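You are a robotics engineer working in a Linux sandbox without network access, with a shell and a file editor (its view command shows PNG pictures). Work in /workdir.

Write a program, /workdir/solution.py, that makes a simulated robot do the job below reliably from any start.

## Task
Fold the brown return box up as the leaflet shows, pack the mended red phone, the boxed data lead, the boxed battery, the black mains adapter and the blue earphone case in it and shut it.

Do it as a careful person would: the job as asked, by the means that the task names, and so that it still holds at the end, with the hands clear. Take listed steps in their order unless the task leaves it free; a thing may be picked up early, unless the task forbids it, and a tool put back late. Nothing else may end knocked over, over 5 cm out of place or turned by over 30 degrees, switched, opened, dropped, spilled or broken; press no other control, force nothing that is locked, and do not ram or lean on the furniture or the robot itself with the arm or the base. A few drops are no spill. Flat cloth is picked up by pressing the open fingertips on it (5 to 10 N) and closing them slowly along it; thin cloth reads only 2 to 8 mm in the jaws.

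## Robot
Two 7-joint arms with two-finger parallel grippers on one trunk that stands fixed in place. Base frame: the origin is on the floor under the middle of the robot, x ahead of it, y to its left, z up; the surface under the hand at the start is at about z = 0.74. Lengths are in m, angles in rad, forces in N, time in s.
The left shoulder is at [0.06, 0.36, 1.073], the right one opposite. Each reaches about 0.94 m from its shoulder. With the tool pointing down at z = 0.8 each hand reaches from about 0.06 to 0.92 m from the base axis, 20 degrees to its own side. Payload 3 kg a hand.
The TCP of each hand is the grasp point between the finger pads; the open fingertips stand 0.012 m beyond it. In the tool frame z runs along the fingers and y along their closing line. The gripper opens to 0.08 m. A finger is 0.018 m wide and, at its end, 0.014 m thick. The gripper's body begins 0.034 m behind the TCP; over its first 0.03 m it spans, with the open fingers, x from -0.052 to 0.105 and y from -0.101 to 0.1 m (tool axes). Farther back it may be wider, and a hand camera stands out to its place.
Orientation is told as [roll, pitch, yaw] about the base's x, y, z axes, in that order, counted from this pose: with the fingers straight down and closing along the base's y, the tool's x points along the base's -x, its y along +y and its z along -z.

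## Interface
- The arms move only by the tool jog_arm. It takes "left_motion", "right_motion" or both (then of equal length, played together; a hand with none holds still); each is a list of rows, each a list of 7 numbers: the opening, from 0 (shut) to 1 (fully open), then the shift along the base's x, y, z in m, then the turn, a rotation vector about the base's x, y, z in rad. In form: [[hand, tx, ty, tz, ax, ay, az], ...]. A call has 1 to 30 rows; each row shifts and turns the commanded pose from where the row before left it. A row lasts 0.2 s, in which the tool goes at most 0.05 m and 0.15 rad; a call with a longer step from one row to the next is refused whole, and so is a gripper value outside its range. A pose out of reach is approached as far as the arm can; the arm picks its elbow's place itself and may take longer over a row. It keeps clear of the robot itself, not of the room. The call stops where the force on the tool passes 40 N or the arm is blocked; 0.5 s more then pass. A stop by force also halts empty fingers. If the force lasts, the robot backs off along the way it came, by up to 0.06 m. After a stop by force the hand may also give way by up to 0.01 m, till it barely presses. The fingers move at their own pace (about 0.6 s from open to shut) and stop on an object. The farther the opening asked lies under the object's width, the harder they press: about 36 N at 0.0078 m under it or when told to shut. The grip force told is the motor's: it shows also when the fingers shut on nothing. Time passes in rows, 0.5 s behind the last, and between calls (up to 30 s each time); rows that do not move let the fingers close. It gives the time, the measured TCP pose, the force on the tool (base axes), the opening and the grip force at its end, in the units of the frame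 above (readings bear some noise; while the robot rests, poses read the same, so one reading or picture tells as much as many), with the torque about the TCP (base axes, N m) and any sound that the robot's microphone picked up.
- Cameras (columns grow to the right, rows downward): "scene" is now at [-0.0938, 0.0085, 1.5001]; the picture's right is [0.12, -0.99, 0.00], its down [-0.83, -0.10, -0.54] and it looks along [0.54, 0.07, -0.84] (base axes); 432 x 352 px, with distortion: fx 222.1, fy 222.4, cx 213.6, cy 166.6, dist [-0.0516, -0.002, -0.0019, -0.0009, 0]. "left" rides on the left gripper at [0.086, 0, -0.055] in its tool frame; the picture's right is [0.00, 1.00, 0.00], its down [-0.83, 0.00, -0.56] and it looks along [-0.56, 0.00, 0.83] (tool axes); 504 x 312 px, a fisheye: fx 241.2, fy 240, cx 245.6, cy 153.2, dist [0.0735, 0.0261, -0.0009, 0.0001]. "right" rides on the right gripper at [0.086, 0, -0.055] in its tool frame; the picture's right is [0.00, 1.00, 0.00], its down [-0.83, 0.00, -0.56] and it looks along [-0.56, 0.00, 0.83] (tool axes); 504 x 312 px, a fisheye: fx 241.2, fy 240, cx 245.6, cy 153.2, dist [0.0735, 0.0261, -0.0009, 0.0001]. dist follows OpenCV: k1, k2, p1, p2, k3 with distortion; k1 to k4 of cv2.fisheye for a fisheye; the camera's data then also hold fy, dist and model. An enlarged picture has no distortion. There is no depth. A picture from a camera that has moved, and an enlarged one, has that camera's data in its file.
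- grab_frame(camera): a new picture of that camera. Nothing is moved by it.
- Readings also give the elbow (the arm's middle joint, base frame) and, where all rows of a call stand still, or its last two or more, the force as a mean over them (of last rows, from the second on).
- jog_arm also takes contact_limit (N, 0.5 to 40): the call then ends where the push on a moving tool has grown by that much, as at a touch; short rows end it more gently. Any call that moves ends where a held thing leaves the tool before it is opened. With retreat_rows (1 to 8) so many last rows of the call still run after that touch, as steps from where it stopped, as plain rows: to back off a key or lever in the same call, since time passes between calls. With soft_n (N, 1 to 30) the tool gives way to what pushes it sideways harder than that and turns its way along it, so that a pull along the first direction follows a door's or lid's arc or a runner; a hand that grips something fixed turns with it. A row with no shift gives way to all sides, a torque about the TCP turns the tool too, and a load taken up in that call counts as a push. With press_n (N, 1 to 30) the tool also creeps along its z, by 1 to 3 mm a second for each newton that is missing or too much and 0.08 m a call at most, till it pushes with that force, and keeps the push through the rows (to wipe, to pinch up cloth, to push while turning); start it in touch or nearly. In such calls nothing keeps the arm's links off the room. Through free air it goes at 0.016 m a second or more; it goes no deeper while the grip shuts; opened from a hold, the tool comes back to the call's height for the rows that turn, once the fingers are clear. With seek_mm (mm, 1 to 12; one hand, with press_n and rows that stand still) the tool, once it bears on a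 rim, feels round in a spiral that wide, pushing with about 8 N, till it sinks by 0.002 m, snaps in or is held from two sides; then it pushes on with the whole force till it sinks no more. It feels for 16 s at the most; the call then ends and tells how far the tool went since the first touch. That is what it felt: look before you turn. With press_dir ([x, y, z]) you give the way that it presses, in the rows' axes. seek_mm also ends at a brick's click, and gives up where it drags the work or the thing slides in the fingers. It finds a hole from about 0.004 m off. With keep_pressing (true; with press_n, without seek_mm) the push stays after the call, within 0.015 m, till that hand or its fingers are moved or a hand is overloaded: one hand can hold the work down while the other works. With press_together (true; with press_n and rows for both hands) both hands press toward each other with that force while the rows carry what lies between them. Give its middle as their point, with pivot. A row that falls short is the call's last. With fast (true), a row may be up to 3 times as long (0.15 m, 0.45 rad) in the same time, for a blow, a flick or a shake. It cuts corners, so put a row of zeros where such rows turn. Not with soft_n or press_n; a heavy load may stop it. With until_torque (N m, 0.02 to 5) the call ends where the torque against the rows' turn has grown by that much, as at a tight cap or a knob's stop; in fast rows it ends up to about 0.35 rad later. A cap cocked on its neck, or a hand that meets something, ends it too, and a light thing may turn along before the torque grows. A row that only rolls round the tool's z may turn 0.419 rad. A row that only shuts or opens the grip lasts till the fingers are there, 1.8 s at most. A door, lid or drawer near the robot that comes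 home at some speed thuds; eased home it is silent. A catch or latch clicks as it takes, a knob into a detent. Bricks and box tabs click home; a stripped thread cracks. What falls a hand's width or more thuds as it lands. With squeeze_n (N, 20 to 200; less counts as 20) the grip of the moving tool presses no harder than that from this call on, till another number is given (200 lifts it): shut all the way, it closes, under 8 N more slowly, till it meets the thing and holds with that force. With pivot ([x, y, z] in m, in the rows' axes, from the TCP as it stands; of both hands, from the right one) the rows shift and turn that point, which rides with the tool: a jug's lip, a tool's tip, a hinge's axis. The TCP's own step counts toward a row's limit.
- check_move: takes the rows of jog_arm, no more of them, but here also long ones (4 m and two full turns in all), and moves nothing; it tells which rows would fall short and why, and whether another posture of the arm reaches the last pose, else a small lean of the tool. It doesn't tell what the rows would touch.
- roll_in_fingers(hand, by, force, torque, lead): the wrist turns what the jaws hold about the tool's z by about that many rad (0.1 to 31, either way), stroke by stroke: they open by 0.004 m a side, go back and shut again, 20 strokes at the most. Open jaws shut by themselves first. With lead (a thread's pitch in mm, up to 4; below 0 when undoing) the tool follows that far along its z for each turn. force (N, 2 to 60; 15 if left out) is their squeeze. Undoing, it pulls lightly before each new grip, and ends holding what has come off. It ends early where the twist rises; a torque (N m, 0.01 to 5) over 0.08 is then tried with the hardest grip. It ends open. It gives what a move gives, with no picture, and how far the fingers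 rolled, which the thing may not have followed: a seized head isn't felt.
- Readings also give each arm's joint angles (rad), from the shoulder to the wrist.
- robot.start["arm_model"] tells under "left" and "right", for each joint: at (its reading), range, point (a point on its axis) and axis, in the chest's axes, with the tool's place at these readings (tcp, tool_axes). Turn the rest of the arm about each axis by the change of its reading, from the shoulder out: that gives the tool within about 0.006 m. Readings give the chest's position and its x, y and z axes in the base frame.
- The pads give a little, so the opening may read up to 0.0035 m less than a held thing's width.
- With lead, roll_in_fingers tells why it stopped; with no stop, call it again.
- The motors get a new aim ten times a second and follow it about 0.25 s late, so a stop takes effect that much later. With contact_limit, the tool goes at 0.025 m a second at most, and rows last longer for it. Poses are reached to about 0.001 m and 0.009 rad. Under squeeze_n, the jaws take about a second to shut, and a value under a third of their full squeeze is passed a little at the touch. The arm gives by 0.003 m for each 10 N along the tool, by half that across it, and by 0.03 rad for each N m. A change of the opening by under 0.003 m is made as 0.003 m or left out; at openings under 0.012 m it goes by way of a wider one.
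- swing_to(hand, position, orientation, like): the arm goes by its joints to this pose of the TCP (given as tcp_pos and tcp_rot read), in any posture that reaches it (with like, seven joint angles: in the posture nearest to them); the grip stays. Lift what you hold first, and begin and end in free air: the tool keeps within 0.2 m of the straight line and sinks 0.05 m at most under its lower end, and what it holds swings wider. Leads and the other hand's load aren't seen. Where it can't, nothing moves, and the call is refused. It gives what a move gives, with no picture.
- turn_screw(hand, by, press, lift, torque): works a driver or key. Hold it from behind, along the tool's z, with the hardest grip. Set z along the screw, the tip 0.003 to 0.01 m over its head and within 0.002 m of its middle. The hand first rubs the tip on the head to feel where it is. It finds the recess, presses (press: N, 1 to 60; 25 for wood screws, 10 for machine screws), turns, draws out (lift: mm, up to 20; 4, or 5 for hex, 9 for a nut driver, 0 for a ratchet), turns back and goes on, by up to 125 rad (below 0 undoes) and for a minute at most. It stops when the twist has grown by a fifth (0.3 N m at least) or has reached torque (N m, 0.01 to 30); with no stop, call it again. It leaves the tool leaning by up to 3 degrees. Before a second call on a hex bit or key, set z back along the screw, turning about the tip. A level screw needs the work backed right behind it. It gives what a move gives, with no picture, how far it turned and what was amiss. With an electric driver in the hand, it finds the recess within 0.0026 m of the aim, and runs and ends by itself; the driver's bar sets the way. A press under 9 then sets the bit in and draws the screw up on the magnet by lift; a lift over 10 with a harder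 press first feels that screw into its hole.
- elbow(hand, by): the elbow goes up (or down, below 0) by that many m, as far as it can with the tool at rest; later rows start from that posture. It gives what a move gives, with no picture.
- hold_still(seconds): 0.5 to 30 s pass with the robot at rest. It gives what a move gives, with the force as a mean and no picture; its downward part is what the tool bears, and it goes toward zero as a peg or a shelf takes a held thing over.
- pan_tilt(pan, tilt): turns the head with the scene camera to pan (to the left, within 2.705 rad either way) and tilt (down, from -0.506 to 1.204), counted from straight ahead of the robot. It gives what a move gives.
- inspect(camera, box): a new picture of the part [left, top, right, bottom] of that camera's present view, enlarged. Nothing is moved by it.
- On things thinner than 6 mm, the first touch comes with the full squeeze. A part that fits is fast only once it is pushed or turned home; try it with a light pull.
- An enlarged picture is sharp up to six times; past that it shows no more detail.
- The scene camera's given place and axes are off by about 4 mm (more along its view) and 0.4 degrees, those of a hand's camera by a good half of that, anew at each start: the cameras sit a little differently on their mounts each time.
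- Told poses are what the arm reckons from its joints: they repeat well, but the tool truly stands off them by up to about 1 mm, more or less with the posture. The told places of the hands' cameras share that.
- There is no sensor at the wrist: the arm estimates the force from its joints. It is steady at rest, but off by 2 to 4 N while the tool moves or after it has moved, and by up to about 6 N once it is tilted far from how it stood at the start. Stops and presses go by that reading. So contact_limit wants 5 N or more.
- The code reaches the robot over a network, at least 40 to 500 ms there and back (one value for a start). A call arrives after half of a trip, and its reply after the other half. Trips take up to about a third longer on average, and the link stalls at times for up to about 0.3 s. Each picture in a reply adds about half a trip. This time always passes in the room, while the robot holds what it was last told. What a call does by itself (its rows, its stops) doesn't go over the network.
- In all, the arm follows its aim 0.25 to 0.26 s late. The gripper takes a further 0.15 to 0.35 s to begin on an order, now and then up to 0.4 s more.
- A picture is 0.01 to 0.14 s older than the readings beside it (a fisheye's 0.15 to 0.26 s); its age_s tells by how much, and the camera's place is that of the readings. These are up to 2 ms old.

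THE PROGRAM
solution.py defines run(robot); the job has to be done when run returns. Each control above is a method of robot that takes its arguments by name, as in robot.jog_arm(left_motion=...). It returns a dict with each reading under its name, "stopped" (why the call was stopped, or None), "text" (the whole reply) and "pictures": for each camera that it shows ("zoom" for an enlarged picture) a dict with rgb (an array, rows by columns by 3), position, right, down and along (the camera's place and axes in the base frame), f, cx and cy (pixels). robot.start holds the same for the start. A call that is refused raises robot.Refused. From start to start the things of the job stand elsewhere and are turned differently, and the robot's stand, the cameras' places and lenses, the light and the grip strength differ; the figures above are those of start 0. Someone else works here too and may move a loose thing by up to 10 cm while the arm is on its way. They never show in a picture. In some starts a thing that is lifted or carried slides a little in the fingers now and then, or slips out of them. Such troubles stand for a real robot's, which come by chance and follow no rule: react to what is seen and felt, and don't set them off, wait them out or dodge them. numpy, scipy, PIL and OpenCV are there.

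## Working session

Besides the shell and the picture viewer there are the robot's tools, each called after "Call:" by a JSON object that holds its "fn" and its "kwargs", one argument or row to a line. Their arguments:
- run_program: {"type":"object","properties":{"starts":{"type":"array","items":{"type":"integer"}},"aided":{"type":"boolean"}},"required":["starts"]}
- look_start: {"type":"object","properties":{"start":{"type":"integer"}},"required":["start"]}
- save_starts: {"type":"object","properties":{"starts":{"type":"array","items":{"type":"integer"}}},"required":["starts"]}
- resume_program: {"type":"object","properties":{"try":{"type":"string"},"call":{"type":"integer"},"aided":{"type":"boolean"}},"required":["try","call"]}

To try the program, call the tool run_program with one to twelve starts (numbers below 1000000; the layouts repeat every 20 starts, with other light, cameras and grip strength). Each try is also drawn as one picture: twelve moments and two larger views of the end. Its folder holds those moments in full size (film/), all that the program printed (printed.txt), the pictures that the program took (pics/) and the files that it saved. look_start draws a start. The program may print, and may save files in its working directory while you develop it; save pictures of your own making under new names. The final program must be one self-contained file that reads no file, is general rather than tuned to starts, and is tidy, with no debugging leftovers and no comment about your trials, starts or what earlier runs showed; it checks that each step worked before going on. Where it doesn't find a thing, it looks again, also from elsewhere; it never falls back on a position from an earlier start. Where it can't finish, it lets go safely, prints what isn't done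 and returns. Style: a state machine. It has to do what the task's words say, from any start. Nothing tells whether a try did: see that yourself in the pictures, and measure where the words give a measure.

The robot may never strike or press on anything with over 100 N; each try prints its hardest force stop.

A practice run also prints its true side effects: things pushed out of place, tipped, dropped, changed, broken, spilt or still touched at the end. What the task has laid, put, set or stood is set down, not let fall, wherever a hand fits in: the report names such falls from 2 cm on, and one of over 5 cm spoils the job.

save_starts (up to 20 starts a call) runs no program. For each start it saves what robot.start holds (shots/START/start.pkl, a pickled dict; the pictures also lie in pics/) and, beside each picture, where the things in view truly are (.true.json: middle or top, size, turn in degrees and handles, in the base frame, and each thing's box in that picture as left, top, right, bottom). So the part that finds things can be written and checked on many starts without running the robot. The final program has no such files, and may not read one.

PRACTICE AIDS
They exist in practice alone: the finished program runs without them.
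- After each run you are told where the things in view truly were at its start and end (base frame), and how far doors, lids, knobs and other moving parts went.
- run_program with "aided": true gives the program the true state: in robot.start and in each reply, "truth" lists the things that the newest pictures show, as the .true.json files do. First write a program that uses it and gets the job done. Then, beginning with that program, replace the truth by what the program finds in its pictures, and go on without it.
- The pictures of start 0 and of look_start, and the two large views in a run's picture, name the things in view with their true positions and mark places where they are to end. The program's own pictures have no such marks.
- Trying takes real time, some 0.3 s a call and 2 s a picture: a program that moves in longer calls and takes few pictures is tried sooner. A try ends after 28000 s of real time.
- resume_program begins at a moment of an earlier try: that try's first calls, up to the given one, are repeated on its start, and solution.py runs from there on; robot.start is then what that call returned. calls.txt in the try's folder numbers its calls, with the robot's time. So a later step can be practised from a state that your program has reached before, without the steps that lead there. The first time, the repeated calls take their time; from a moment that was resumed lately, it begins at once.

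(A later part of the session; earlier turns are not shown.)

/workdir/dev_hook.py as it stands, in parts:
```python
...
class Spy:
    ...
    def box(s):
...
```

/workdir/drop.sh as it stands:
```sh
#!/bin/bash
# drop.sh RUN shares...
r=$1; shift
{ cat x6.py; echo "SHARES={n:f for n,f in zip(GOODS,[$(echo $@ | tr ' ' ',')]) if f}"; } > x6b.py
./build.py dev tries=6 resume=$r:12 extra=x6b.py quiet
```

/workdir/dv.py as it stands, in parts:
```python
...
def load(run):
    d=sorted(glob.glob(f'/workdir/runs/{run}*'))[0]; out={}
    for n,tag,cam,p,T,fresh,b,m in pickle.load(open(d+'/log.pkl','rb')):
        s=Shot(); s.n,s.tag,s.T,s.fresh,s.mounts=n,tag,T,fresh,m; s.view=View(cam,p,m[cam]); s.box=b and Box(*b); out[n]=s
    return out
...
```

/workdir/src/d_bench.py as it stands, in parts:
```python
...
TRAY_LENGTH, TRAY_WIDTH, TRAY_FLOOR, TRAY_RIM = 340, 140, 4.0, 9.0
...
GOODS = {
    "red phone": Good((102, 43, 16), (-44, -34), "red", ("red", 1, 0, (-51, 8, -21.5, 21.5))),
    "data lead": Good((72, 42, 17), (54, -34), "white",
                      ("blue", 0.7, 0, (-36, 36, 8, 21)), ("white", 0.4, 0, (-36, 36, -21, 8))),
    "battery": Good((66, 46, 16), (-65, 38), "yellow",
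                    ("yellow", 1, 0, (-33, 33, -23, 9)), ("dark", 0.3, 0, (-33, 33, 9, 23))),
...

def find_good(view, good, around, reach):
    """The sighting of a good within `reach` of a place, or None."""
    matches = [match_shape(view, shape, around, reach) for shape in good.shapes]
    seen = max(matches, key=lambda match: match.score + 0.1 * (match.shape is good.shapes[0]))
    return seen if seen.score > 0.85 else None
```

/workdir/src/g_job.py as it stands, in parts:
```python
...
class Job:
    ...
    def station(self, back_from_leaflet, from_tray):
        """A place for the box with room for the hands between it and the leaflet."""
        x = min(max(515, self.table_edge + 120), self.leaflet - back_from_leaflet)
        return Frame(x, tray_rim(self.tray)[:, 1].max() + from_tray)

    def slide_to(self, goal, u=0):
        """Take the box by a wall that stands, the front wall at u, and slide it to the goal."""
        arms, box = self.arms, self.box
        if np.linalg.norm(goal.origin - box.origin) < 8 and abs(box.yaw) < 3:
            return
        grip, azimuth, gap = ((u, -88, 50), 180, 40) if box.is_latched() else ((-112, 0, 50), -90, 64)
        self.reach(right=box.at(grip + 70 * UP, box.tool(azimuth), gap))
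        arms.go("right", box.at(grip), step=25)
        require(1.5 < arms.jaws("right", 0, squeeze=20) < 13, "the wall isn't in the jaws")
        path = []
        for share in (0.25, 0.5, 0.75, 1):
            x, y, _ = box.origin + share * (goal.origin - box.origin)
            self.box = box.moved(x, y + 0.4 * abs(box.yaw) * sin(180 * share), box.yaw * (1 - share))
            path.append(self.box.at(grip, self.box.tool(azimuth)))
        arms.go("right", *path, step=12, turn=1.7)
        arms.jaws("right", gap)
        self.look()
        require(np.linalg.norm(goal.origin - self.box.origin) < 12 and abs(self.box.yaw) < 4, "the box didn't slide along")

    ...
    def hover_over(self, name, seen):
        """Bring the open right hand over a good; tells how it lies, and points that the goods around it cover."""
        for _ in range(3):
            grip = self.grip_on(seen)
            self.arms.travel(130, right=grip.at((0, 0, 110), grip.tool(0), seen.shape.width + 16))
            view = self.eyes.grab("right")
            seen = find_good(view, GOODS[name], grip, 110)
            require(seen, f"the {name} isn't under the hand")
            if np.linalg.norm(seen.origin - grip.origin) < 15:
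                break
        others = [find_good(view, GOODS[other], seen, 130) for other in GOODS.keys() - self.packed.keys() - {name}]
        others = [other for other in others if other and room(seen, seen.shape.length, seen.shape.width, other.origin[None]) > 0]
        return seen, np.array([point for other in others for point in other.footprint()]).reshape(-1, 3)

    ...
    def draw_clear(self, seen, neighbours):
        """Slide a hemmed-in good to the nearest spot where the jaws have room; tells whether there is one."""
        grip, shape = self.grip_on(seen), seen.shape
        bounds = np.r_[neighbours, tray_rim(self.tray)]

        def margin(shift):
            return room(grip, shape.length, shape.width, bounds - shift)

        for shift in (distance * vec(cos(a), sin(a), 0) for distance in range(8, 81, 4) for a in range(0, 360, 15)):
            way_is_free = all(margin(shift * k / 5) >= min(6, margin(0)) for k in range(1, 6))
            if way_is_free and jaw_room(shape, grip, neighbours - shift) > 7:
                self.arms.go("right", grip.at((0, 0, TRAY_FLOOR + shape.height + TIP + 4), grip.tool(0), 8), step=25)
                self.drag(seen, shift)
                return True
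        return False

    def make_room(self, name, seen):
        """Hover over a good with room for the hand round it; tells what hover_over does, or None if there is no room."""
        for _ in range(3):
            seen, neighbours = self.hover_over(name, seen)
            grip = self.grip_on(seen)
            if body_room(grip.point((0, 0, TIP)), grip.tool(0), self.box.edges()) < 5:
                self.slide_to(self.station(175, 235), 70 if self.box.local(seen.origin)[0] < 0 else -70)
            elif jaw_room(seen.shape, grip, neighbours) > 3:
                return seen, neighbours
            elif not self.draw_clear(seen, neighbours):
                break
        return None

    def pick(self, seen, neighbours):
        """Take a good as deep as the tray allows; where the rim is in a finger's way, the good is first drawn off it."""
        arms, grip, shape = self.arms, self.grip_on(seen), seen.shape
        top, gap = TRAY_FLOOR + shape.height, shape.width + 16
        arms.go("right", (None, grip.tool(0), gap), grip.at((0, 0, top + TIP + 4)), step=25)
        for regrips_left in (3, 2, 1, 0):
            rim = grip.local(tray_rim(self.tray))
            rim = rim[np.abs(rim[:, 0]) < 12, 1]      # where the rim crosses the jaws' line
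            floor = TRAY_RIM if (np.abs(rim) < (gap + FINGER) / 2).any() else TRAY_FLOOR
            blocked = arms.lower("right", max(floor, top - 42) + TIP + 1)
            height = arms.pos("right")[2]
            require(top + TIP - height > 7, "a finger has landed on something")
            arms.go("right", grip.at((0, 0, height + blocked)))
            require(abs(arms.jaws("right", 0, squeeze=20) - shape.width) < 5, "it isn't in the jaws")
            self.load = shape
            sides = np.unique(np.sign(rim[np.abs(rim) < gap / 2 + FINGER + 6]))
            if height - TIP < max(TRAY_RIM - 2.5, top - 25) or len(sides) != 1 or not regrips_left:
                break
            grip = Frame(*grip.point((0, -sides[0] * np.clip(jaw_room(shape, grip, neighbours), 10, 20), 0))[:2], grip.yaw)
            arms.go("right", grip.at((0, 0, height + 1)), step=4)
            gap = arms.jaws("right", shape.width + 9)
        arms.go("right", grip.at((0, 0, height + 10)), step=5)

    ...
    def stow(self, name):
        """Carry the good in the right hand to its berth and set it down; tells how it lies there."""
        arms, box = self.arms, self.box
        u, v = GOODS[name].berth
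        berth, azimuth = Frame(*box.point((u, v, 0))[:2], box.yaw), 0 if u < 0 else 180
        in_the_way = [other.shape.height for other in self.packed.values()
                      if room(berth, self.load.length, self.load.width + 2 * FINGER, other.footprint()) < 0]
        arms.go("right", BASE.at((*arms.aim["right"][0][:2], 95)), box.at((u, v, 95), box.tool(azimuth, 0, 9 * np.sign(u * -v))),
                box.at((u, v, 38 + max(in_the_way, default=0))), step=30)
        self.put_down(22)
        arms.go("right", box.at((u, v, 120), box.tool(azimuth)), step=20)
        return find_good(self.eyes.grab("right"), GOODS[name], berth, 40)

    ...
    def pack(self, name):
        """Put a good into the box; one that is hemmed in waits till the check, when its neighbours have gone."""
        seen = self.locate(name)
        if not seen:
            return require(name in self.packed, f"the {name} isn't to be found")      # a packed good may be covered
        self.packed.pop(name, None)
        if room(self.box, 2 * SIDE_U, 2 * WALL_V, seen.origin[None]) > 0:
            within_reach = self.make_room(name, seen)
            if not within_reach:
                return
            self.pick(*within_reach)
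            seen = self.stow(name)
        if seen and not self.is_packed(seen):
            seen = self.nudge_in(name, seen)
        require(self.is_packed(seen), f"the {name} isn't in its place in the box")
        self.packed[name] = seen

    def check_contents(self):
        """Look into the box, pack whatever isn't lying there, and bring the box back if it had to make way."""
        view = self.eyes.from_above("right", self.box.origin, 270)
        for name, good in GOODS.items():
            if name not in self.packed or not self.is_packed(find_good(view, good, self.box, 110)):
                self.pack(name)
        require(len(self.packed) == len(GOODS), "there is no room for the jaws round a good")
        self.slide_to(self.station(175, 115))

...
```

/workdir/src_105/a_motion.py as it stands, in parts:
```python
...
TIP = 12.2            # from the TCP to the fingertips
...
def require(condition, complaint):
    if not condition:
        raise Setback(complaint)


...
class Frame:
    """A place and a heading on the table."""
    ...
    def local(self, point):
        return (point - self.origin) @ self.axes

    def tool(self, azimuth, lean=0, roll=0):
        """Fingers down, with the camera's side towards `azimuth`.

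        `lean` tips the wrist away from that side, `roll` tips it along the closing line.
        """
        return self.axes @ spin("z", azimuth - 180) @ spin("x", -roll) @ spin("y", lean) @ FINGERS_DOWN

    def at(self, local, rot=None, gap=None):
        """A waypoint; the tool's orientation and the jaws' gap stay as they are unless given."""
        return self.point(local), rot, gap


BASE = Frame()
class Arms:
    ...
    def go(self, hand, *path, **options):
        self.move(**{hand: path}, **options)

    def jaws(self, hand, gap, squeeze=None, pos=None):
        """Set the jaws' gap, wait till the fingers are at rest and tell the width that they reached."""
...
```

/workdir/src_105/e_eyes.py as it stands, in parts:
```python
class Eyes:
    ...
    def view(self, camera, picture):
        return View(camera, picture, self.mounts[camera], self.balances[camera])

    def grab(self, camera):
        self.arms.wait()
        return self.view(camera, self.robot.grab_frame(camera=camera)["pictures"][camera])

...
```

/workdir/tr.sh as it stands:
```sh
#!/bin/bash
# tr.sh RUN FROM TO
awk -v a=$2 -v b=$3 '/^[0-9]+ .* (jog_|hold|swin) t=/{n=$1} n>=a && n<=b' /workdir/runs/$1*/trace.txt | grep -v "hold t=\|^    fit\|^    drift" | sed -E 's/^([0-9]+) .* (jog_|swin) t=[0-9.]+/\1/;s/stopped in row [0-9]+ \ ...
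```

View /workdir/v/m.png

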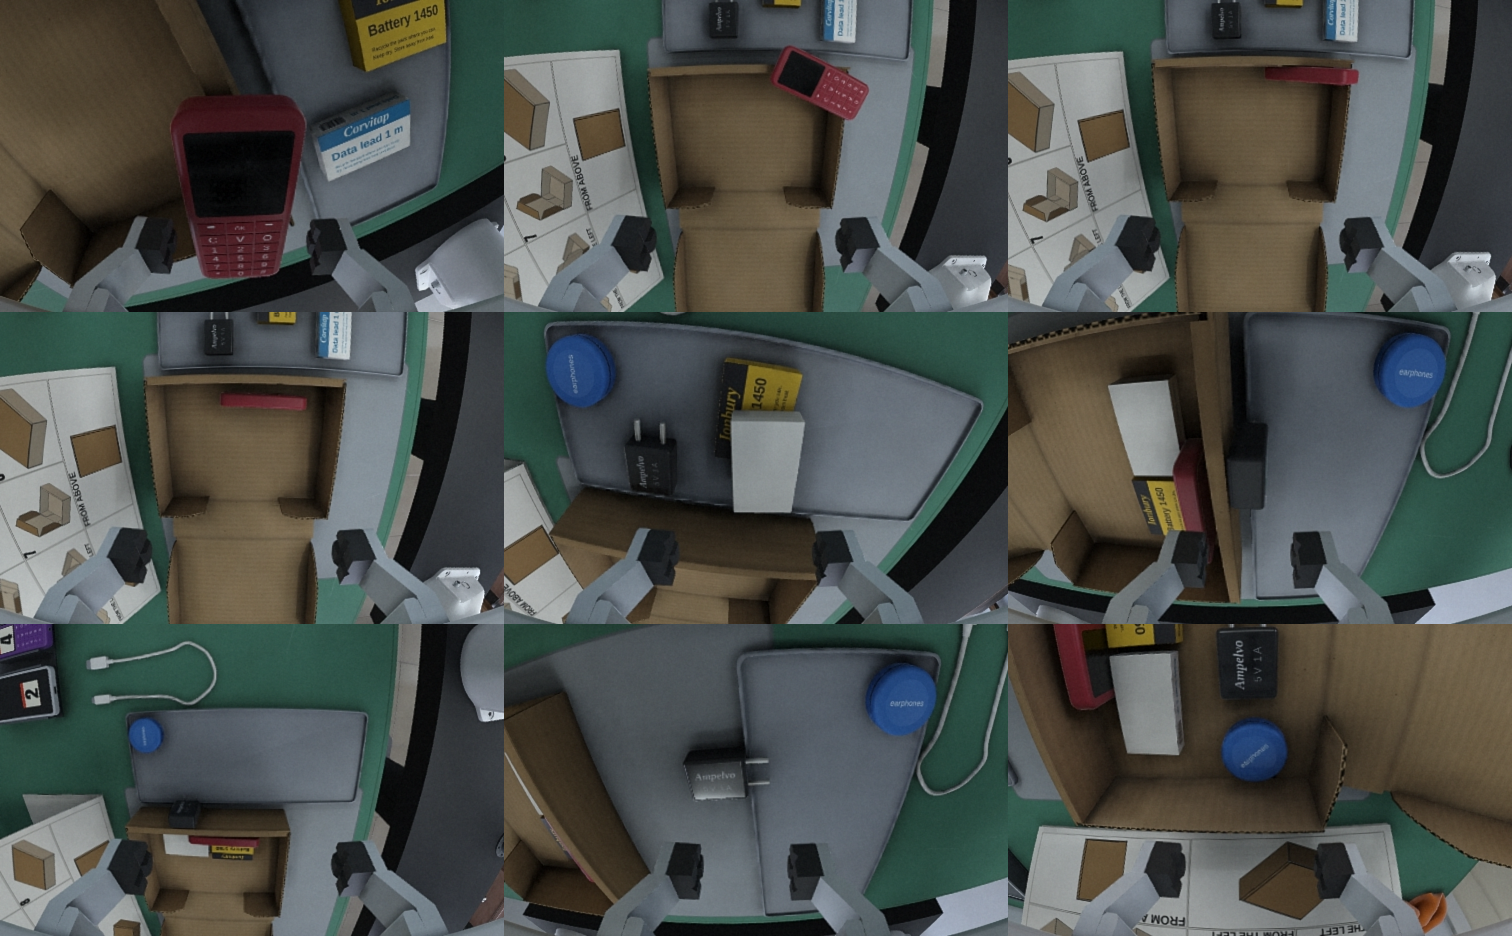

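```bash
cd /workdir; python3 - <<'E'
p='src/g_job.py'; s=open(p).read()
def rep(a,b):
    global s
    assert s.count(a)==1,a
    s=s.replace(a,b)
rep('''    def slide_to(self, goal, u=0):
        """Take the box by a wall that stands, the front wall at u, and slide it to the goal."""''','''    def slide_to(self, goal, front_grip=(0, -88, 50)):
        """Take the box by a wall that stands and slide it to the goal."""''')
rep('((u, -88, 50), 180, 40) if','(front_grip, 180, 40) if')
rep('''        arms.go("right", box.at(grip), step=25)
        require(1.5''','''        arms.go("right", box.at(grip), step=12)
        require(1.5''')
rep('self.slide_to(self.station(175, 235), 70 if self.box.local(seen.origin)[0] < 0 else -70)',
    'self.slide_to(self.station(175, 235), (70 if self.box.local(seen.origin)[0] < 0 else -70, -88, 63))')
rep('''round a good")
        self.slide_to(self.station(175, 115))''','''round a good")
        self.slide_to(self.station(175, 115), (0, -88, 63))''')
rep('''grip.at((0, 0, TRAY_FLOOR + shape.height + TIP + 4), grip.tool(0), 8), step=25)''','''grip.at((0, 0, shape.height + 25 + TIP), grip.tool(0), 8), step=12)''')
rep('''grip.at((0, 0, top + TIP + 4)), step=25)''','''grip.at((0, 0, top + TIP + 4)), step=12)''')
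rep('''            require(top + TIP - height > 7, "a finger has landed on something")
''','')
rep('''        arms.go("right", BASE.at((*arms.aim["right"][0][:2], 95)), box.at((u, v, 95), box.tool(azimuth, 0, 9 * np.sign(u * -v))),
                box.at((u, v, 38 + max(in_the_way, default=0))), step=30)
''','''        tilted = box.tool(azimuth, 0, 9 * np.sign(u * -v))      # so that the gripper's body clears the walls
        arms.go("right", BASE.at((*arms.aim["right"][0][:2], 95)), box.at((u, v, 95), tilted), step=30)
        arms.go("right", box.at((u, v, 38 + max(in_the_way, default=0))), step=12)
''')
open(p,'w').write(s)
E
./drop.sh 099_start5 0.12 0.2 0.25 0.15 0.9
```

```text
try 099_start5 call 408
```

Call:
{"fn": "resume_program", "kwargs": {
  "try": "099_start5",
  "call": 408,
  "aided": true
}}

```text
start 5: the program ran to its end; ended at 1639 s after 366 calls; force stops 0; side effects: home adapter was dropped, not set down; black mains adapter was let fall 7 cm into its place; picture: runs/109_start5/film.png
truly, at the start (base frame, m): brown return box middle [0.454, 0.137, 0.741], turned -8.0 degrees; mended red phone middle [0.326, -0.193, 0.752], turned -90.0 degrees; brown return box inside top [0.455, 0.138, 0.743], turned -8.0 degrees; boxed data lead middle [0.401, -0.175, 0.752], turned -90.0 degrees; boxed battery middle [0.475, -0.213, 0.752], turned -90.0 degrees; black mains adapter middle [0.546, -0.169, 0.754], turned -90.0 degrees; blue earphone case middle [0.596, -0.231, 0.753], turned -90.0 degrees; grey goods tray middle [0.458, -0.193, 0.744], turned -90.0 degrees; brown return box right side middle [0.595, 0.117, 0.741], turned to 0.0 degrees (shut 90.0, open 0.0); brown return box back wall middle [0.471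, 0.258, 0.741], turned to -0.0 degrees (shut 90.0, open 0.0); white charging lead middle [0.567, -0.31, 0.742]; brown return box right back ear middle [0.611, 0.234, 0.741], turned to 0.0 degrees (shut 90.0, open 0.0); brown return box front wall middle [0.438, 0.015, 0.741], turned to -0.0 degrees (shut 90.0, open 0.0); brown return box right front ear middle [0.579, 0.001, 0.741], turned to -0.0 degrees (shut 90.0, open 0.0); brown return box wall top middle [0.433, -0.018, 0.741], turned to -0.0 degrees (shut 90.0, open 0.0); brown return box left side middle [0.314, 0.156, 0.741], turned to 0.0 degrees (shut 90.0, open 0.0)
truly, at the end (base frame, m): brown return box middle [0.495, 0.109, 0.741], turned 1.0 degrees; mended red phone middle [0.452, 0.061, 0.751], turned 2.0 degrees; brown return box inside top [0.495, 0.111, 0.743], turned 1.0 degrees; boxed data lead middle [0.546, 0.074, 0.751], turned -179.0 degrees; boxed battery middle [0.435, 0.148, 0.751], turned 2.0 degrees; black mains adapter middle [0.548, -0.048, 0.758], turned 35.0 degrees; blue earphone case middle [0.596, -0.23, 0.753], turned -90.0 degrees; brown return box wall top middle [0.496, 0.02, 0.803], turned to 79.7 degrees (shut 90.0, open 0.0); brown return box front wall middle [0.496, 0.017, 0.772], turned to 89.6 degrees (shut 90.0, open 0.0); brown return box right front ear middle [0.579, 0.022, 0.773], turned to 89.6 degrees (shut 90.0, open 0.0); brown return box inner wall middle [0.496, 0.024, 0.774], turned to 99.5 degrees (shut 90.0, open 0.0); brown return box left front ear middle [0.415, 0.019, 0.771], turned to 89.6 degrees (shut 90.0, open 0.0); grey goods tray middle [0.458, -0.192, 0.744], turned -90.0 degrees; brown return box right side middle [0.607, 0.111, 0.772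], turned to 88.8 degrees (shut 90.0, open 0.0); brown return box lid flap middle [0.49, 0.414, 0.859], turned to 68.7 degrees (shut 90.0, open 0.0); box leaflet middle [0.772, -0.015, 0.873], turned -88.0 degrees
truly, parts that move: brown return box right side turns from 90 (shut) to 0 (open) degrees: 0 at the start, 0 to 147.2 on the way, 88.8 at the end; brown return box back wall turns from 90 (shut) to 0 (open) degrees: -0 at the start, -0.7 to 32 on the way, 19.6 at the end; brown return box right back ear turns from 90 (shut) to 0 (open) degrees: 0 at the start, -28.6 to 172 on the way, 98.3 at the end; brown return box front wall turns from 90 (shut) to 0 (open) degrees: -0 at the start, -0 to 90.4 on the way, 89.6 at the end; brown return box right front ear turns from 90 (shut) to 0 (open) degrees: -0 at the start, -28.7 to 170.5 on the way, 89.6 at the end; brown return box wall top turns from 90 (shut) to 0 (open) degrees: -0 at the start, -1.1 to 97.3 on the way, 79.7 at the end; brown return box left side turns from 90 (shut) to 0 (open) degrees: 0 at the start, 0 to 147.1 on the way, 91.2 at the end; brown return box lid flap turns from 90 (shut) to 0 (open) degrees: -0 at the start, -0 to 127.8 on the way, 68.7 at the end
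  let go red phone at [-146.8 -163.6] -> [-147.1 -167.3   15. ] -78.0 3
!! 12 pack the red phone @443: staged
  let go data lead at [ -66.  -133.2] -> [ -66.8 -135.2   16. ] -107.0 5
!! 13 pack the data lead @550: staged
  let go battery at [ -27.3 -233.2] -> [ -27.2 -234.3   17. ] -77.0 8
!! 14 pack the battery @637: staged
  let go mains adapter at [  40.9 -220. ] -> [  48.9 -156.5   18. ] 35.0 90
!! 15 pack the mains adapter @699: staged
!! 15 pack the mains adapter @713: the mains adapter isn't under the hand
!! 15 pack the mains adapter @727: the mains adapter isn't under the hand
!! 15 pack the mains adapter @741: the mains adapter isn't under the hand
!! 15 pack the mains adapter @759: the mains adapter isn't under the hand
!! 15 pack the mains adapter @773: the mains adapter isn't under the hand
   q [-0.609, -0.333, 0.103, 2.594, 0.038, 0.88, -1.316] [0.471, 0.403, 0.098, 2.155, -0.061, 0.592, 0.049]
   {'wt': 79.7, 'fw': 89.6, 'rfe': 89.6, 'iw': 99.5, 'lfe': 89.6, 'rs': 88.8, 'lf': 68.7}
end state 15/19 calls 774 clock 1635.7 real 704
```

```bash
cd /workdir; ./tr.sh 109 698 760 140 | grep "good@\|look" | sed 's/array//g' | cut -c1-120; ./py <<E
L=load('109')
ks=[n for n in L if 700<n<760 and L[n].view.camera=='right'][:6]; print(ks)
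ims=[L[n].view.picture['rgb'][...,::-1] for n in ks]
while len(ims)<6: ims.append(ims[0]*0)
cv2.imwrite('v/m.png',np.vstack([np.hstack(ims[i:i+3]) for i in (0,3)]))
E
```

```text
  look@703 (497,108,0.9) err 1.6 -1.3 -0.1 q=0.92 l=8/5 rw=87/92
    good@705 mains adapter scene (([536.9, -54.1]), 27, 2, 1.28) (([548., -48., 758.]), 35.0, 90)
    good@709 mains adapter right (([536.9, -53.1]), 33, 2, 0.85) (([548., -48., 758.]), 35.0, 90)
    good@709 earphone case right None (([596., -230.,  753.]), -90.0, 0)
    good@713 mains adapter right None (([548., -48., 758.]), 35.0, 90)
  look@717 (497,108,0.9) err 1.6 -1.3 -0.1 q=0.92 l=8/5 rw=87/92
    good@719 mains adapter scene (([536.9, -54.1]), 27, 2, 1.28) (([548., -48., 758.]), 35.0, 90)
    good@723 mains adapter right (([536.9, -53.1]), 32, 2, 0.92) (([548., -48., 758.]), 35.0, 90)
    good@723 earphone case right None (([596., -230.,  753.]), -90.0, 0)
    good@727 mains adapter right None (([548., -48., 758.]), 35.0, 90)
  look@731 (497,108,0.9) err 1.6 -1.3 -0.1 q=0.91 l=8/5 rw=87/92
    good@733 mains adapter scene (([536.9, -54.1]), 27, 2, 1.27) (([548., -48., 758.]), 35.0, 90)
    good@737 mains adapter right (([536.9, -53.1]), 32, 2, 0.88) (([548., -48., 758.]), 35.0, 90)
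    good@737 earphone case right None (([596., -230.,  753.]), -90.0, 0)
    good@741 mains adapter right None (([548., -48., 758.]), 35.0, 90)
  look@745 (497,108,0.9) err 1.8 -1.3 -0.1 q=0.90 l=8/5 f=64/69 rw=87/92
    good@747 mains adapter scene (([536.9, -54.1]), 27, 2, 1.27) (([548., -48., 758.]), 35.0, 90)
    good@751 mains adapter right (([536.9, -53.1]), 32, 2, 0.91) (([548., -48., 758.]), 35.0, 90)
    good@751 earphone case right None (([596., -230.,  753.]), -90.0, 0)
    good@755 mains adapter right (([536.9, -53.1]), 35, 2, 0.89) (([548., -48., 758.]), 35.0, 90)
    good@755 earphone case right None (([596., -230.,  753.]), -90.0, 0)
    good@759 mains adapter right None (([548., -48., 758.]), 35.0, 90)
[709, 713, 723, 727, 737, 741]
```

View /workdir/v/m.png

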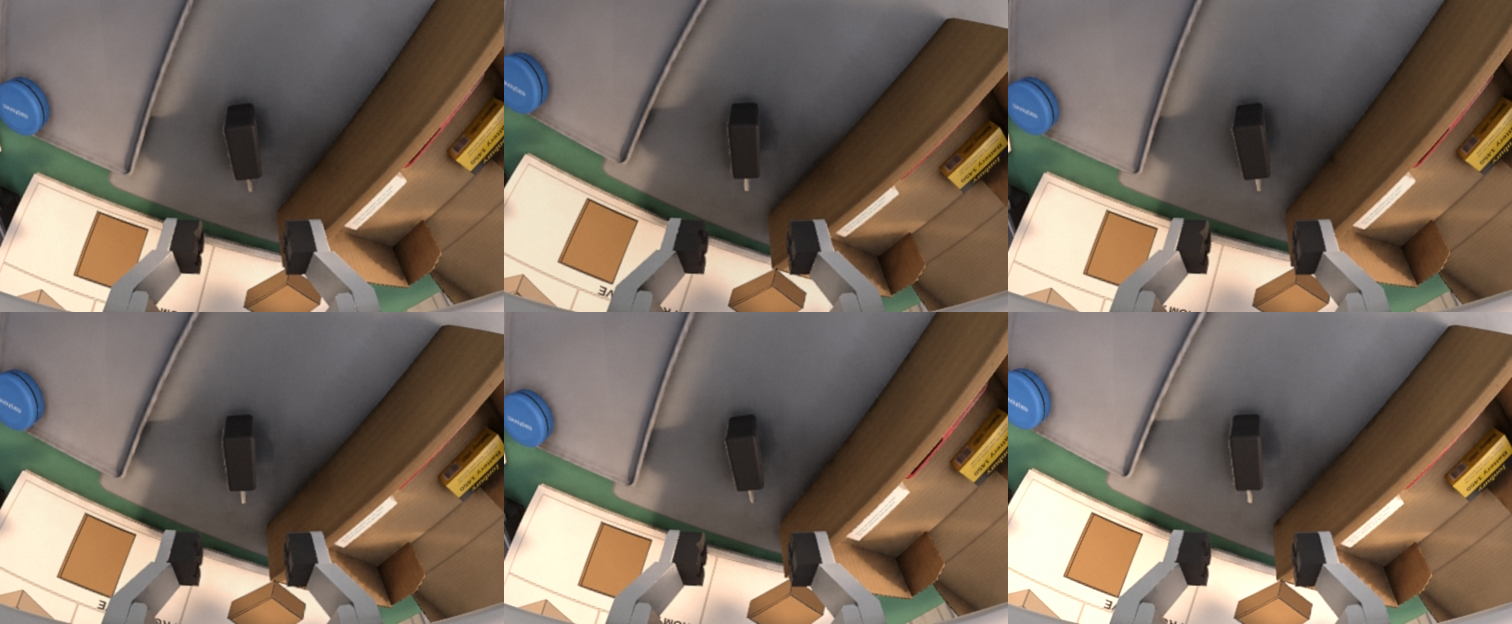

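```bash
cd /workdir; python3 - <<'E'
def rep(a,b):
    global s
    assert s.count(a)==1,a
    s=s.replace(a,b)
p='src/g_job.py'; s=open(p).read()
rep('''            seen = find_good(view, GOODS[name], grip, 110)
            require(seen''','''            seen = find_good(view, GOODS[name], grip, 110) or find_good(view, GOODS[name], grip, 20, least=0.65)
            require(seen''')
rep('''self.slide_to(self.station(175, 235), (70 if self.box.local(seen.origin)[0] < 0 else -70, -88, 63))''',
'''aside = Frame(self.box.x, min(seen.y + 215, self.station(175, 275).y))
                self.slide_to(aside, (70 if seen.x < aside.x else -70, -88, 63))''')
rep('''return find_good(self.eyes.grab("right"), GOODS[name], berth, 40)''','''return find_good(self.eyes.grab("right"), GOODS[name], berth, 40, least=0.75)''')
open(p,'w').write(s)
p='src/d_bench.py'; s=open(p).read()
rep('def find_good(view, good, around, reach):','def find_good(view, good, around, reach, least=0.85):')
rep('seen.score > 0.85','seen.score > least')
open(p,'w').write(s)
import pickle
S=pickle.load(open('/workdir/runs/109_start5/states.pkl','rb')); print({k:v['call'] for k,v in S.items()})
S[15]=S[115]; pickle.dump(S,open('/workdir/runs/109_start5/states.pkl','wb'))
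E
./build.py dev tries=6 resume=109:15 quiet
```

```text
{12: 412, 13: 506, 14: 612, 15: 671, 115: 774}
try 109_start5 call 774
```

Call:
{"fn": "resume_program", "kwargs": {
  "try": "109_start5",
  "call": 774,
  "aided": true
}}

```text
start 5: the program ran to its end; ended at 2237 s after 257 calls; force stops 0; side effects: none; picture: runs/110_start5/film.png
truly, at the start (base frame, m): brown return box middle [0.454, 0.137, 0.741], turned -8.0 degrees; mended red phone middle [0.326, -0.193, 0.752], turned -90.0 degrees; brown return box inside top [0.455, 0.138, 0.743], turned -8.0 degrees; boxed data lead middle [0.401, -0.175, 0.752], turned -90.0 degrees; boxed battery middle [0.475, -0.213, 0.752], turned -90.0 degrees; black mains adapter middle [0.546, -0.169, 0.754], turned -90.0 degrees; blue earphone case middle [0.596, -0.231, 0.753], turned -90.0 degrees; grey goods tray middle [0.458, -0.193, 0.744], turned -90.0 degrees; brown return box right side middle [0.595, 0.117, 0.741], turned to 0.0 degrees (shut 90.0, open 0.0); brown return box back wall middle [0.471, 0.258, 0.741], turned to -0.0 degrees (shut 90.0, open 0.0); white charging lead middle [0.567, -0.31, 0.742]; brown return box right back ear middle [0.611, 0.234, 0.741], turned to 0.0 degrees (shut 90.0, open 0.0); brown return box front wall middle [0.438, 0.015, 0.741], turned to -0.0 degrees (shut 90.0, open 0.0); brown return box right front ear middle [0.579, 0.001, 0.741], turned to -0.0 degrees (shut 90.0, open 0.0); brown return box wall top middle [0.433, -0.018, 0.741], turned to -0.0 degrees (shut 90.0, open 0.0); brown return box left side middle [0.314, 0.156, 0.741], turned to 0.0 degrees (shut 90.0, open 0.0)
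truly, at the end (base frame, m): brown return box middle [0.497, -0.014, 0.741], turned 0.0 degrees; mended red phone middle [0.453, -0.06, 0.751], turned 1.0 degrees; brown return box inside top [0.497, -0.012, 0.743], turned 0.0 degrees; boxed data lead middle [0.548, -0.05, 0.751], turned -180.0 degrees; boxed battery middle [0.438, 0.027, 0.751], turned 1.0 degrees; blue earphone case middle [0.573, 0.028, 0.752], turned 180.0 degrees; black charging lead middle [0.567, -0.434, 0.742]; white charging lead middle [0.568, -0.558, 0.742]; white charging lead middle [0.567, -0.31, 0.742]; wide plug middle [0.667, -0.46, 0.744], turned -90.0 degrees; round pin plug middle [0.67, -0.408, 0.744], turned -90.0 degrees; small flat plug middle [0.666, -0.532, 0.744], turned -90.0 degrees; wide plug middle [0.667, -0.336, 0.744], turned -90.0 degrees; grey goods tray middle [0.458, -0.192, 0.744], turned -90.0 degrees; wide plug middle [0.667, -0.584, 0.744], turned -90.0 degrees; small flat plug middle [0.666, -0.284, 0.744], turned -90.0 degrees
truly, parts that move: brown return box right side turns from 90 (shut) to 0 (open) degrees: 0 at the start, 0 to 89.3 on the way, 89.3 at the end; brown return box back wall turns from 90 (shut) to 0 (open) degrees: -0 at the start, -0 to 90.4 on the way, 88 at the end; brown return box right back ear turns from 90 (shut) to 0 (open) degrees: 0 at the start, 0 to 98.5 on the way, 89.9 at the end; brown return box front wall turns from 90 (shut) to 0 (open) degrees: -0 at the start, -0 to 90 on the way, 89.6 at the end; brown return box right front ear turns from 90 (shut) to 0 (open) degrees: -0 at the start, -0 to -0 on the way, -0 at the end; brown return box wall top turns from 90 (shut) to 0 (open) degrees: -0 at the start, -0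 to 80 on the way, 79.1 at the end; brown return box left side turns from 90 (shut) to 0 (open) degrees: 0 at the start, 0 to 91.2 on the way, 91.2 at the end; brown return box lid flap turns from 90 (shut) to 0 (open) degrees: 69.3 at the start, 68.7 to 106.9 on the way, 87.9 at the end
!! 15 pack the mains adapter @816: it isn't in the jaws
!! 15 pack the mains adapter @852: it isn't in the jaws
!! 15 pack the mains adapter @876: it isn't in the jaws
end state 19/19 calls 1031 clock 2236.4 real 642
```

```bash
cd /workdir; ./tr.sh 109 444 506 140 | grep "good@.*phone\|look\|!!" | sed 's/array//g' | cut -c1-120; ./tr.sh 109 551 612 140 | grep "good@.*lead\|look\|!!" | sed 's/array//g' | cut -c1-120
```

```text
  look@447 (499,-9,0.5) err 1.6 -1.2 0.5 q=0.83
    good@449 red phone scene (([354.9, -179.1]), 281, 0, 1.47) (([353., -178.,  755.]), -78.0, 3)
    good@453 red phone right (([352.9, -176.1]), 283, 0, 1.09) (([353., -178.,  755.]), -78.0, 3)
    good@453 earphone case right None (([596., -231.,  753.]), -90.0, 0)
    good@469 red phone right (([333.9, -182.1]), 107, 0, 0.98) (([335., -182.,  752.]), -73.0, 0)
    good@473 red phone right (([333.9, -182.1]), 107, 0, 0.97) (([335., -182.,  752.]), -73.0, 0)
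    good@473 earphone case right None (([596., -231.,  753.]), -90.0, 0)
    good@506 red phone right (([452.9, -45.6]), 0, 0, 1.54) (([455., -45., 751.]), 0.0, 0)
  look@554 (499,-9,0.5) err 1.7 -1.4 0.5 q=0.84
    good@556 data lead scene (([436.9, -147.1]), 250, 0, 1.34) (([433., -145.,  756.]), -107.0, 5)
    good@560 data lead right (([433.9, -139.1]), 253, 0, 1.62) (([433., -145.,  756.]), -107.0, 5)
  look@570 (496,108,0.9) err 1.3 -1.3 -0.1 q=0.92 l=6/5 rw=87/92
    good@574 data lead right (([433.9, -140.1]), 253, 0, 1.55) (([433., -145.,  756.]), -107.0, 5)
    good@612 data lead right (([546.9,  74.6]), 182, 0, 1.42) (([546.,  74., 751.]), -179.0, 0)
```

```bash
cd /workdir; ./tr.sh 110 779 912 140 | grep -v "None" | awk '/good@|look|!!|passed/ {print; p=0; next} {w=$NF; if (w!=l && substr(w,2)+0<60) print; l=w}' | sed 's/array//g' | cut -c1-120; ./py <<E
L=load('110')
ks=[n for n in L if 779<n<935 and L[n].view.camera=='right']; print(ks); ks=ks[:9]
ims=[L[n].view.picture['rgb'][:230,100:400,::-1] for n in ks]
while len(ims)<10: ims.append(ims[0]*0)
cv2.imwrite('v/m.png',np.vstack([np.hstack(ims[i:i+5]) for i in (0,5)]))
E
```

```text
779 r[-56.4 -547.6 270.4] F[-1.1 0.1 -0.4] w36.0
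    good@780 mains adapter scene (([536.9, -54.1]), 27, 2, 1.28) (([548., -48., 758.]), 35.0, 90)
    good@784 mains adapter right (([536.9, -53.1]), 32, 2, 0.9) (([548., -48., 758.]), 35.0, 90)
785 r[-70.6 -89.5 206.] F[0.1 -0.9 -0.7] w40.0
789 r[-70.1 -87.3 62.6] F[0. 0.2 -1.6] w8.9
792 r[-70.2 -87. 62.7] F[0.9 0.5 -0.5] w39.9
  look@794 (497,149,-0.3) err 2.1 -0.8 -0.3 q=0.89 l=9/5 f=63/69 rw=86/92
795 r[41. -201.6 129.] F[0.4 -0.6 -1.2] w35.9
    good@798 mains adapter right (([545.9, -43.1]), 41, 0, 0.78) (([548., -48., 758.]), 35.0, 90)
799 r[49.8 -192.1 130.6] F[-0.8 0.2 -0.2] w51.9
    good@802 mains adapter right (([546.9, -51.1]), 55, 0, 0.85) (([548., -48., 758.]), 35.0, 90)
815 r[51.4 -199.3 17.7] F[0.3 -0.7 -0.5] w20.0
!! 15 pack the mains adapter @816: it isn't in the jaws
817 r[51.4 -199.3 17.7] F[0.1 -0.5 -0.6] w40.0
  look@820 (497,149,-0.3) err 2.0 -0.9 -0.3 q=0.89 l=9/5 f=63/69 rw=86/92
    good@822 mains adapter scene (([545.9, -53.1]), 56, 0, 1.18) (([549., -49., 758.]), 55.0, 90)
    good@826 mains adapter right (([480. , 102.1]), 0, 0, 0.87) (([549., -49., 758.]), 55.0, 90)
    good@828 mains adapter scene (([545.9, -52.1]), 54, 0, 1.18) (([549., -49., 758.]), 55.0, 90)
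    good@834 mains adapter scene (([547. , -52.9]), 56, 0, 1.2) (([549., -49., 758.]), 55.0, 90)
835 r[50.8 -201.2 130.2] F[-0.1 0.2 -0.6] w52.0
    good@838 mains adapter right (([550. , -52.9]), 78, 0, 0.8) (([549., -49., 758.]), 55.0, 90)
851 r[54.2 -202.7 17.7] F[0.5 -0.1 -0.8] w20.0
!! 15 pack the mains adapter @852: it isn't in the jaws
853 r[54.2 -202.8 17.7] F[0.6 -0.4 -0.8] w40.0
  look@856 (497,149,-0.3) err 2.1 -0.9 -0.3 q=0.89 l=9/5 f=63/69 rw=86/92
    good@858 mains adapter scene (([550.9, -58.1]), 75, 0, 1.36) (([551., -50., 758.]), 78.0, 90)
859 r[55. -205.7 128.3] F[-0.3 0.1 0.2] w52.0
    good@862 mains adapter right (([552.9, -53.1]), 99, 0, 0.67) (([551., -50., 758.]), 78.0, 90)
875 r[56.9 -202.3 19.4] F[0.1 -1. -0.5] w20.0
!! 15 pack the mains adapter @876: it isn't in the jaws
877 r[56.9 -202.3 19.4] F[0.1 -0.9 -0.6] w40.0
  look@880 (497,149,-0.3) err 2.1 -0.9 -0.3 q=0.89 l=9/5 f=63/69 rw=86/92
    good@882 mains adapter scene (([553.9, -61.1]), 93, 0, 1.45) (([552., -50., 758.]), 99.0, 90)
883 r[57.5 -209.8 130.3] F[-0.8 0.1 -0.5] w52.0
    good@886 mains adapter right (([556.9, -63.1]), 109, 2, 0.81) (([552., -50., 758.]), 99.0, 90)
887 r[61. -212.5 55.8] F[-0.5 -0. 0.8] w36.0
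905 r[61. -212.3 18.9] F[-0.5 -0. -0.2] w20.0
[784, 798, 802, 826, 832, 838, 862, 886, 920, 928]
```

View /workdir/v/m.png

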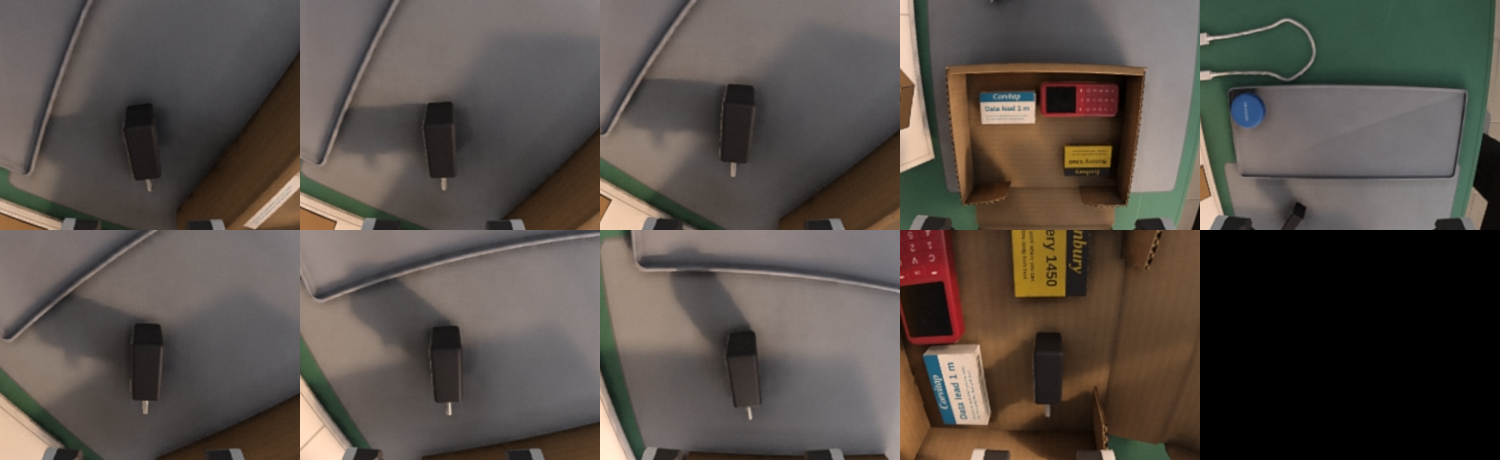

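```bash
cd /workdir; python3 - <<'E'
def rep(a,b):
    global s
    assert s.count(a)==1,a
    s=s.replace(a,b)
p='src/g_job.py'; s=open(p).read()
rep('def pick(self, seen, neighbours):','def pick(self, name, seen, neighbours):')
rep('self.pick(*within_reach)','self.pick(name, *within_reach)')
rep('''            require(abs(arms.jaws("right", 0, squeeze=20) - shape.width) < 5, "it isn't in the jaws")
            self.load = shape
''','''            width = arms.jaws("right", 0, squeeze=20)
            self.load = shape = min(GOODS[name].shapes, key=lambda other: abs(other.width - width))
            require(abs(shape.width - width) < 5, f"the {name} isn't in the jaws")
''')
open(p,'w').write(s)
E
sed -n '/# ---- packing/,/# ---- shutting/p' src/g_job.py; awk 'length>130{print FILENAME":"FNR": "length}' src/*.py
```

```text
    # ---- packing

    def follow_tray(self, view):
        tray = find_tray(view, self.tray)
        if tray and np.linalg.norm(tray.origin - self.tray.origin) > 12:
            self.tray = tray

    def locate(self, name):
        """Look for a good on the tray, then in the box and round about; tells the best sighting, or None."""
        eyes, box, tray = self.eyes, self.box, self.tray
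        searches = [(False, tray, 170), (True, box, 120), (False, tray, 270), (True, tray, 200), (False, box, 250)]
        best = None
        for from_above, around, reach in searches:
            self.arms.park("right", height=self.headroom())
            view = eyes.from_above("right", around.origin, 270) if from_above else eyes.zoom_round(around, reach + 40)
            if around is tray and not from_above:
                self.follow_tray(view)
            seen = find_good(view, GOODS[name], around, reach)
            if seen and not (best and best.score > seen.score):
                best = seen
            if best and best.score > 1.2:
                break
        return best

    def overhang(self, seen, margin=0):
        """By how much, in u and v, a good reaches out of the hold."""
        points = self.box.local(seen.footprint())[:, :2]
        return np.minimum(points.min(0) - HOLD[0] - margin, 0) + np.maximum(points.max(0) - HOLD[1] + margin, 0)

    def is_packed(self, seen):
        return seen is not None and not self.overhang(seen).any()

    def grip_on(self, seen):
        """The frame in which the jaws take a good across its width."""
        return Frame(seen.x, seen.y, self.tray.yaw - 90 if seen.shape.is_round else 270 + wrap(2 * (seen.yaw - 270)) / 2)

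    def hover_over(self, name, seen):
        """Bring the open right hand over a good; tells how it lies, and points that the goods around it cover."""
        for _ in range(3):
            grip = self.grip_on(seen)
            self.arms.travel(130, right=grip.at((0, 0, 110), grip.tool(0), seen.shape.width + 16))
            view = self.eyes.grab("right")
            seen = find_good(view, GOODS[name], grip, 110) or find_good(view, GOODS[name], grip, 20, least=0.65)
            require(seen, f"the {name} isn't under the hand")
            if np.linalg.norm(seen.origin - grip.origin) < 15:
                break
        others = [find_good(view, GOODS[other], seen, 130) for other in GOODS.keys() - self.packed.keys() - {name}]
        others = [other for other in others if other and room(seen, seen.shape.length, seen.shape.width, other.origin[None]) > 0]
        return seen, np.array([point for other in others for point in other.footprint()]).reshape(-1, 3)

    def drag(self, seen, shift):
        """Feel down for a good's top with the fingertips and slide it along under them."""
        arms = self.arms
        require(arms.lower("right", seen.shape.height + TIP - 4, force=4), "the fingers have met nothing")
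        arms.go("right", BASE.at(arms.aim["right"][0] + shift), step=4)
        arms.go("right", BASE.at(arms.aim["right"][0] + 20 * UP), step=10)

    def draw_clear(self, seen, neighbours):
        """Slide a hemmed-in good to the nearest spot where the jaws have room; tells whether there is one."""
        grip, shape = self.grip_on(seen), seen.shape
        bounds = np.r_[neighbours, tray_rim(self.tray)]

        def margin(shift):
            return room(grip, shape.length, shape.width, bounds - shift)

        for shift in (distance * vec(cos(a), sin(a), 0) for distance in range(8, 81, 4) for a in range(0, 360, 15)):
            way_is_free = all(margin(shift * k / 5) >= min(6, margin(0)) for k in range(1, 6))
            if way_is_free and jaw_room(shape, grip, neighbours - shift) > 7:
                self.arms.go("right", grip.at((0, 0, shape.height + 25 + TIP), grip.tool(0), 8), step=12)
                self.drag(seen, shift)
                return True
        return False

    def make_room(self, name, seen):
        """Hover over a good with room for the hand round it; tells what hover_over does, or None if there is no room."""
        for _ in range(3):
            seen, neighbours = self.hover_over(name, seen)
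            grip = self.grip_on(seen)
            if body_room(grip.point((0, 0, TIP)), grip.tool(0), self.box.edges()) < 5:
                aside = Frame(self.box.x, min(seen.y + 215, self.station(175, 275).y))
                self.slide_to(aside, (70 if seen.x < aside.x else -70, -88, 63))
            elif jaw_room(seen.shape, grip, neighbours) > 3:
                return seen, neighbours
            elif not self.draw_clear(seen, neighbours):
                break
        return None

    def pick(self, name, seen, neighbours):
        """Take a good as deep as the tray allows; where the rim is in a finger's way, the good is first drawn off it."""
        arms, grip, shape = self.arms, self.grip_on(seen), seen.shape
        top, gap = TRAY_FLOOR + shape.height, shape.width + 16
        arms.go("right", (None, grip.tool(0), gap), grip.at((0, 0, top + TIP + 4)), step=12)
        for regrips_left in (3, 2, 1, 0):
            rim = grip.local(tray_rim(self.tray))
            rim = rim[np.abs(rim[:, 0]) < 12, 1]      # where the rim crosses the jaws' line
            floor = TRAY_RIM if (np.abs(rim) < (gap + FINGER) / 2).any() else TRAY_FLOOR
            blocked = arms.lower("right", max(floor, top - 42) + TIP + 1)
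            height = arms.pos("right")[2]
            arms.go("right", grip.at((0, 0, height + blocked)))
            width = arms.jaws("right", 0, squeeze=20)
            self.load = shape = min(GOODS[name].shapes, key=lambda other: abs(other.width - width))
            require(abs(shape.width - width) < 5, f"the {name} isn't in the jaws")
            sides = np.unique(np.sign(rim[np.abs(rim) < gap / 2 + FINGER + 6]))
            if height - TIP < max(TRAY_RIM - 2.5, top - 25) or len(sides) != 1 or not regrips_left:
                break
            grip = Frame(*grip.point((0, -sides[0] * np.clip(jaw_room(shape, grip, neighbours), 10, 20), 0))[:2], grip.yaw)
            arms.go("right", grip.at((0, 0, height + 1)), step=4)
            gap = arms.jaws("right", shape.width + 9)
        arms.go("right", grip.at((0, 0, height + 10)), step=5)

    def put_down(self, height):
        """Lower what the right hand holds to that height, or till it rests on something, and let go of it."""
        self.arms.lower("right", height)
        self.arms.jaws("right", self.load.width + 8)
        self.load = None

    def stow(self, name):
        """Carry the good in the right hand to its berth and set it down; tells how it lies there."""
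        arms, box = self.arms, self.box
        u, v = GOODS[name].berth
        berth, azimuth = Frame(*box.point((u, v, 0))[:2], box.yaw), 0 if u < 0 else 180
        in_the_way = [other.shape.height for other in self.packed.values()
                      if room(berth, self.load.length, self.load.width + 2 * FINGER, other.footprint()) < 0]
        tilted = box.tool(azimuth, 0, 9 * np.sign(u * -v))      # so that the gripper's body clears the walls
        arms.go("right", BASE.at((*arms.aim["right"][0][:2], 95)), box.at((u, v, 95), tilted), step=30)
        arms.go("right", box.at((u, v, 38 + max(in_the_way, default=0))), step=12)
        self.put_down(22)
        arms.go("right", box.at((u, v, 120), box.tool(azimuth)), step=20)
        return find_good(self.eyes.grab("right"), GOODS[name], berth, 40, least=0.75)

    def nudge_in(self, name, seen):
        """Slide a good that has landed by a wall of the box into the hold; tells how it lies then."""
        box = self.box
        u, v, _ = box.local(seen.origin)
        spot = box.point((np.clip(u, -88, 88), max(v, -53), seen.shape.height + TIP))
        tools = [box.tool(0 if u < 0 else 180, lean, roll) for lean in (0, -8, 8) for roll in (0, -8, 8)]
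        tool = max(tools, key=lambda rot: min(4, body_room(spot, rot, box.edges())))
        self.arms.travel(130, right=BASE.at((*spot[:2], 85), tool, 0))
        self.drag(seen, box.axes @ vec(*-self.overhang(seen, 6), 0))
        return find_good(self.eyes.from_above("right", box.origin, 270), GOODS[name], box, 110)

    def pack(self, name):
        """Put a good into the box; one that is hemmed in waits till the check, when its neighbours have gone."""
        seen = self.locate(name)
        if not seen:
            return require(name in self.packed, f"the {name} isn't to be found")      # a packed good may be covered
        self.packed.pop(name, None)
        if room(self.box, 2 * SIDE_U, 2 * WALL_V, seen.origin[None]) > 0:
            within_reach = self.make_room(name, seen)
            if not within_reach:
                return
            self.pick(name, *within_reach)
            seen = self.stow(name)
        if seen and not self.is_packed(seen):
            seen = self.nudge_in(name, seen)
        require(self.is_packed(seen), f"the {name} isn't in its place in the box")
        self.packed[name] = seen

    def check_contents(self):
        """Look into the box, pack whatever isn't lying there, and bring the box back if it had to make way."""
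        view = self.eyes.from_above("right", self.box.origin, 270)
        for name, good in GOODS.items():
            if name not in self.packed or not self.is_packed(find_good(view, good, self.box, 110)):
                self.pack(name)
        require(len(self.packed) == len(GOODS), "there is no room for the jaws round a good")
        self.slide_to(self.station(175, 115), (0, -88, 63))

    # ---- shutting
src/f_folds.py:139: 135
src/g_job.py:71: 131
src/g_job.py:425: 133
```

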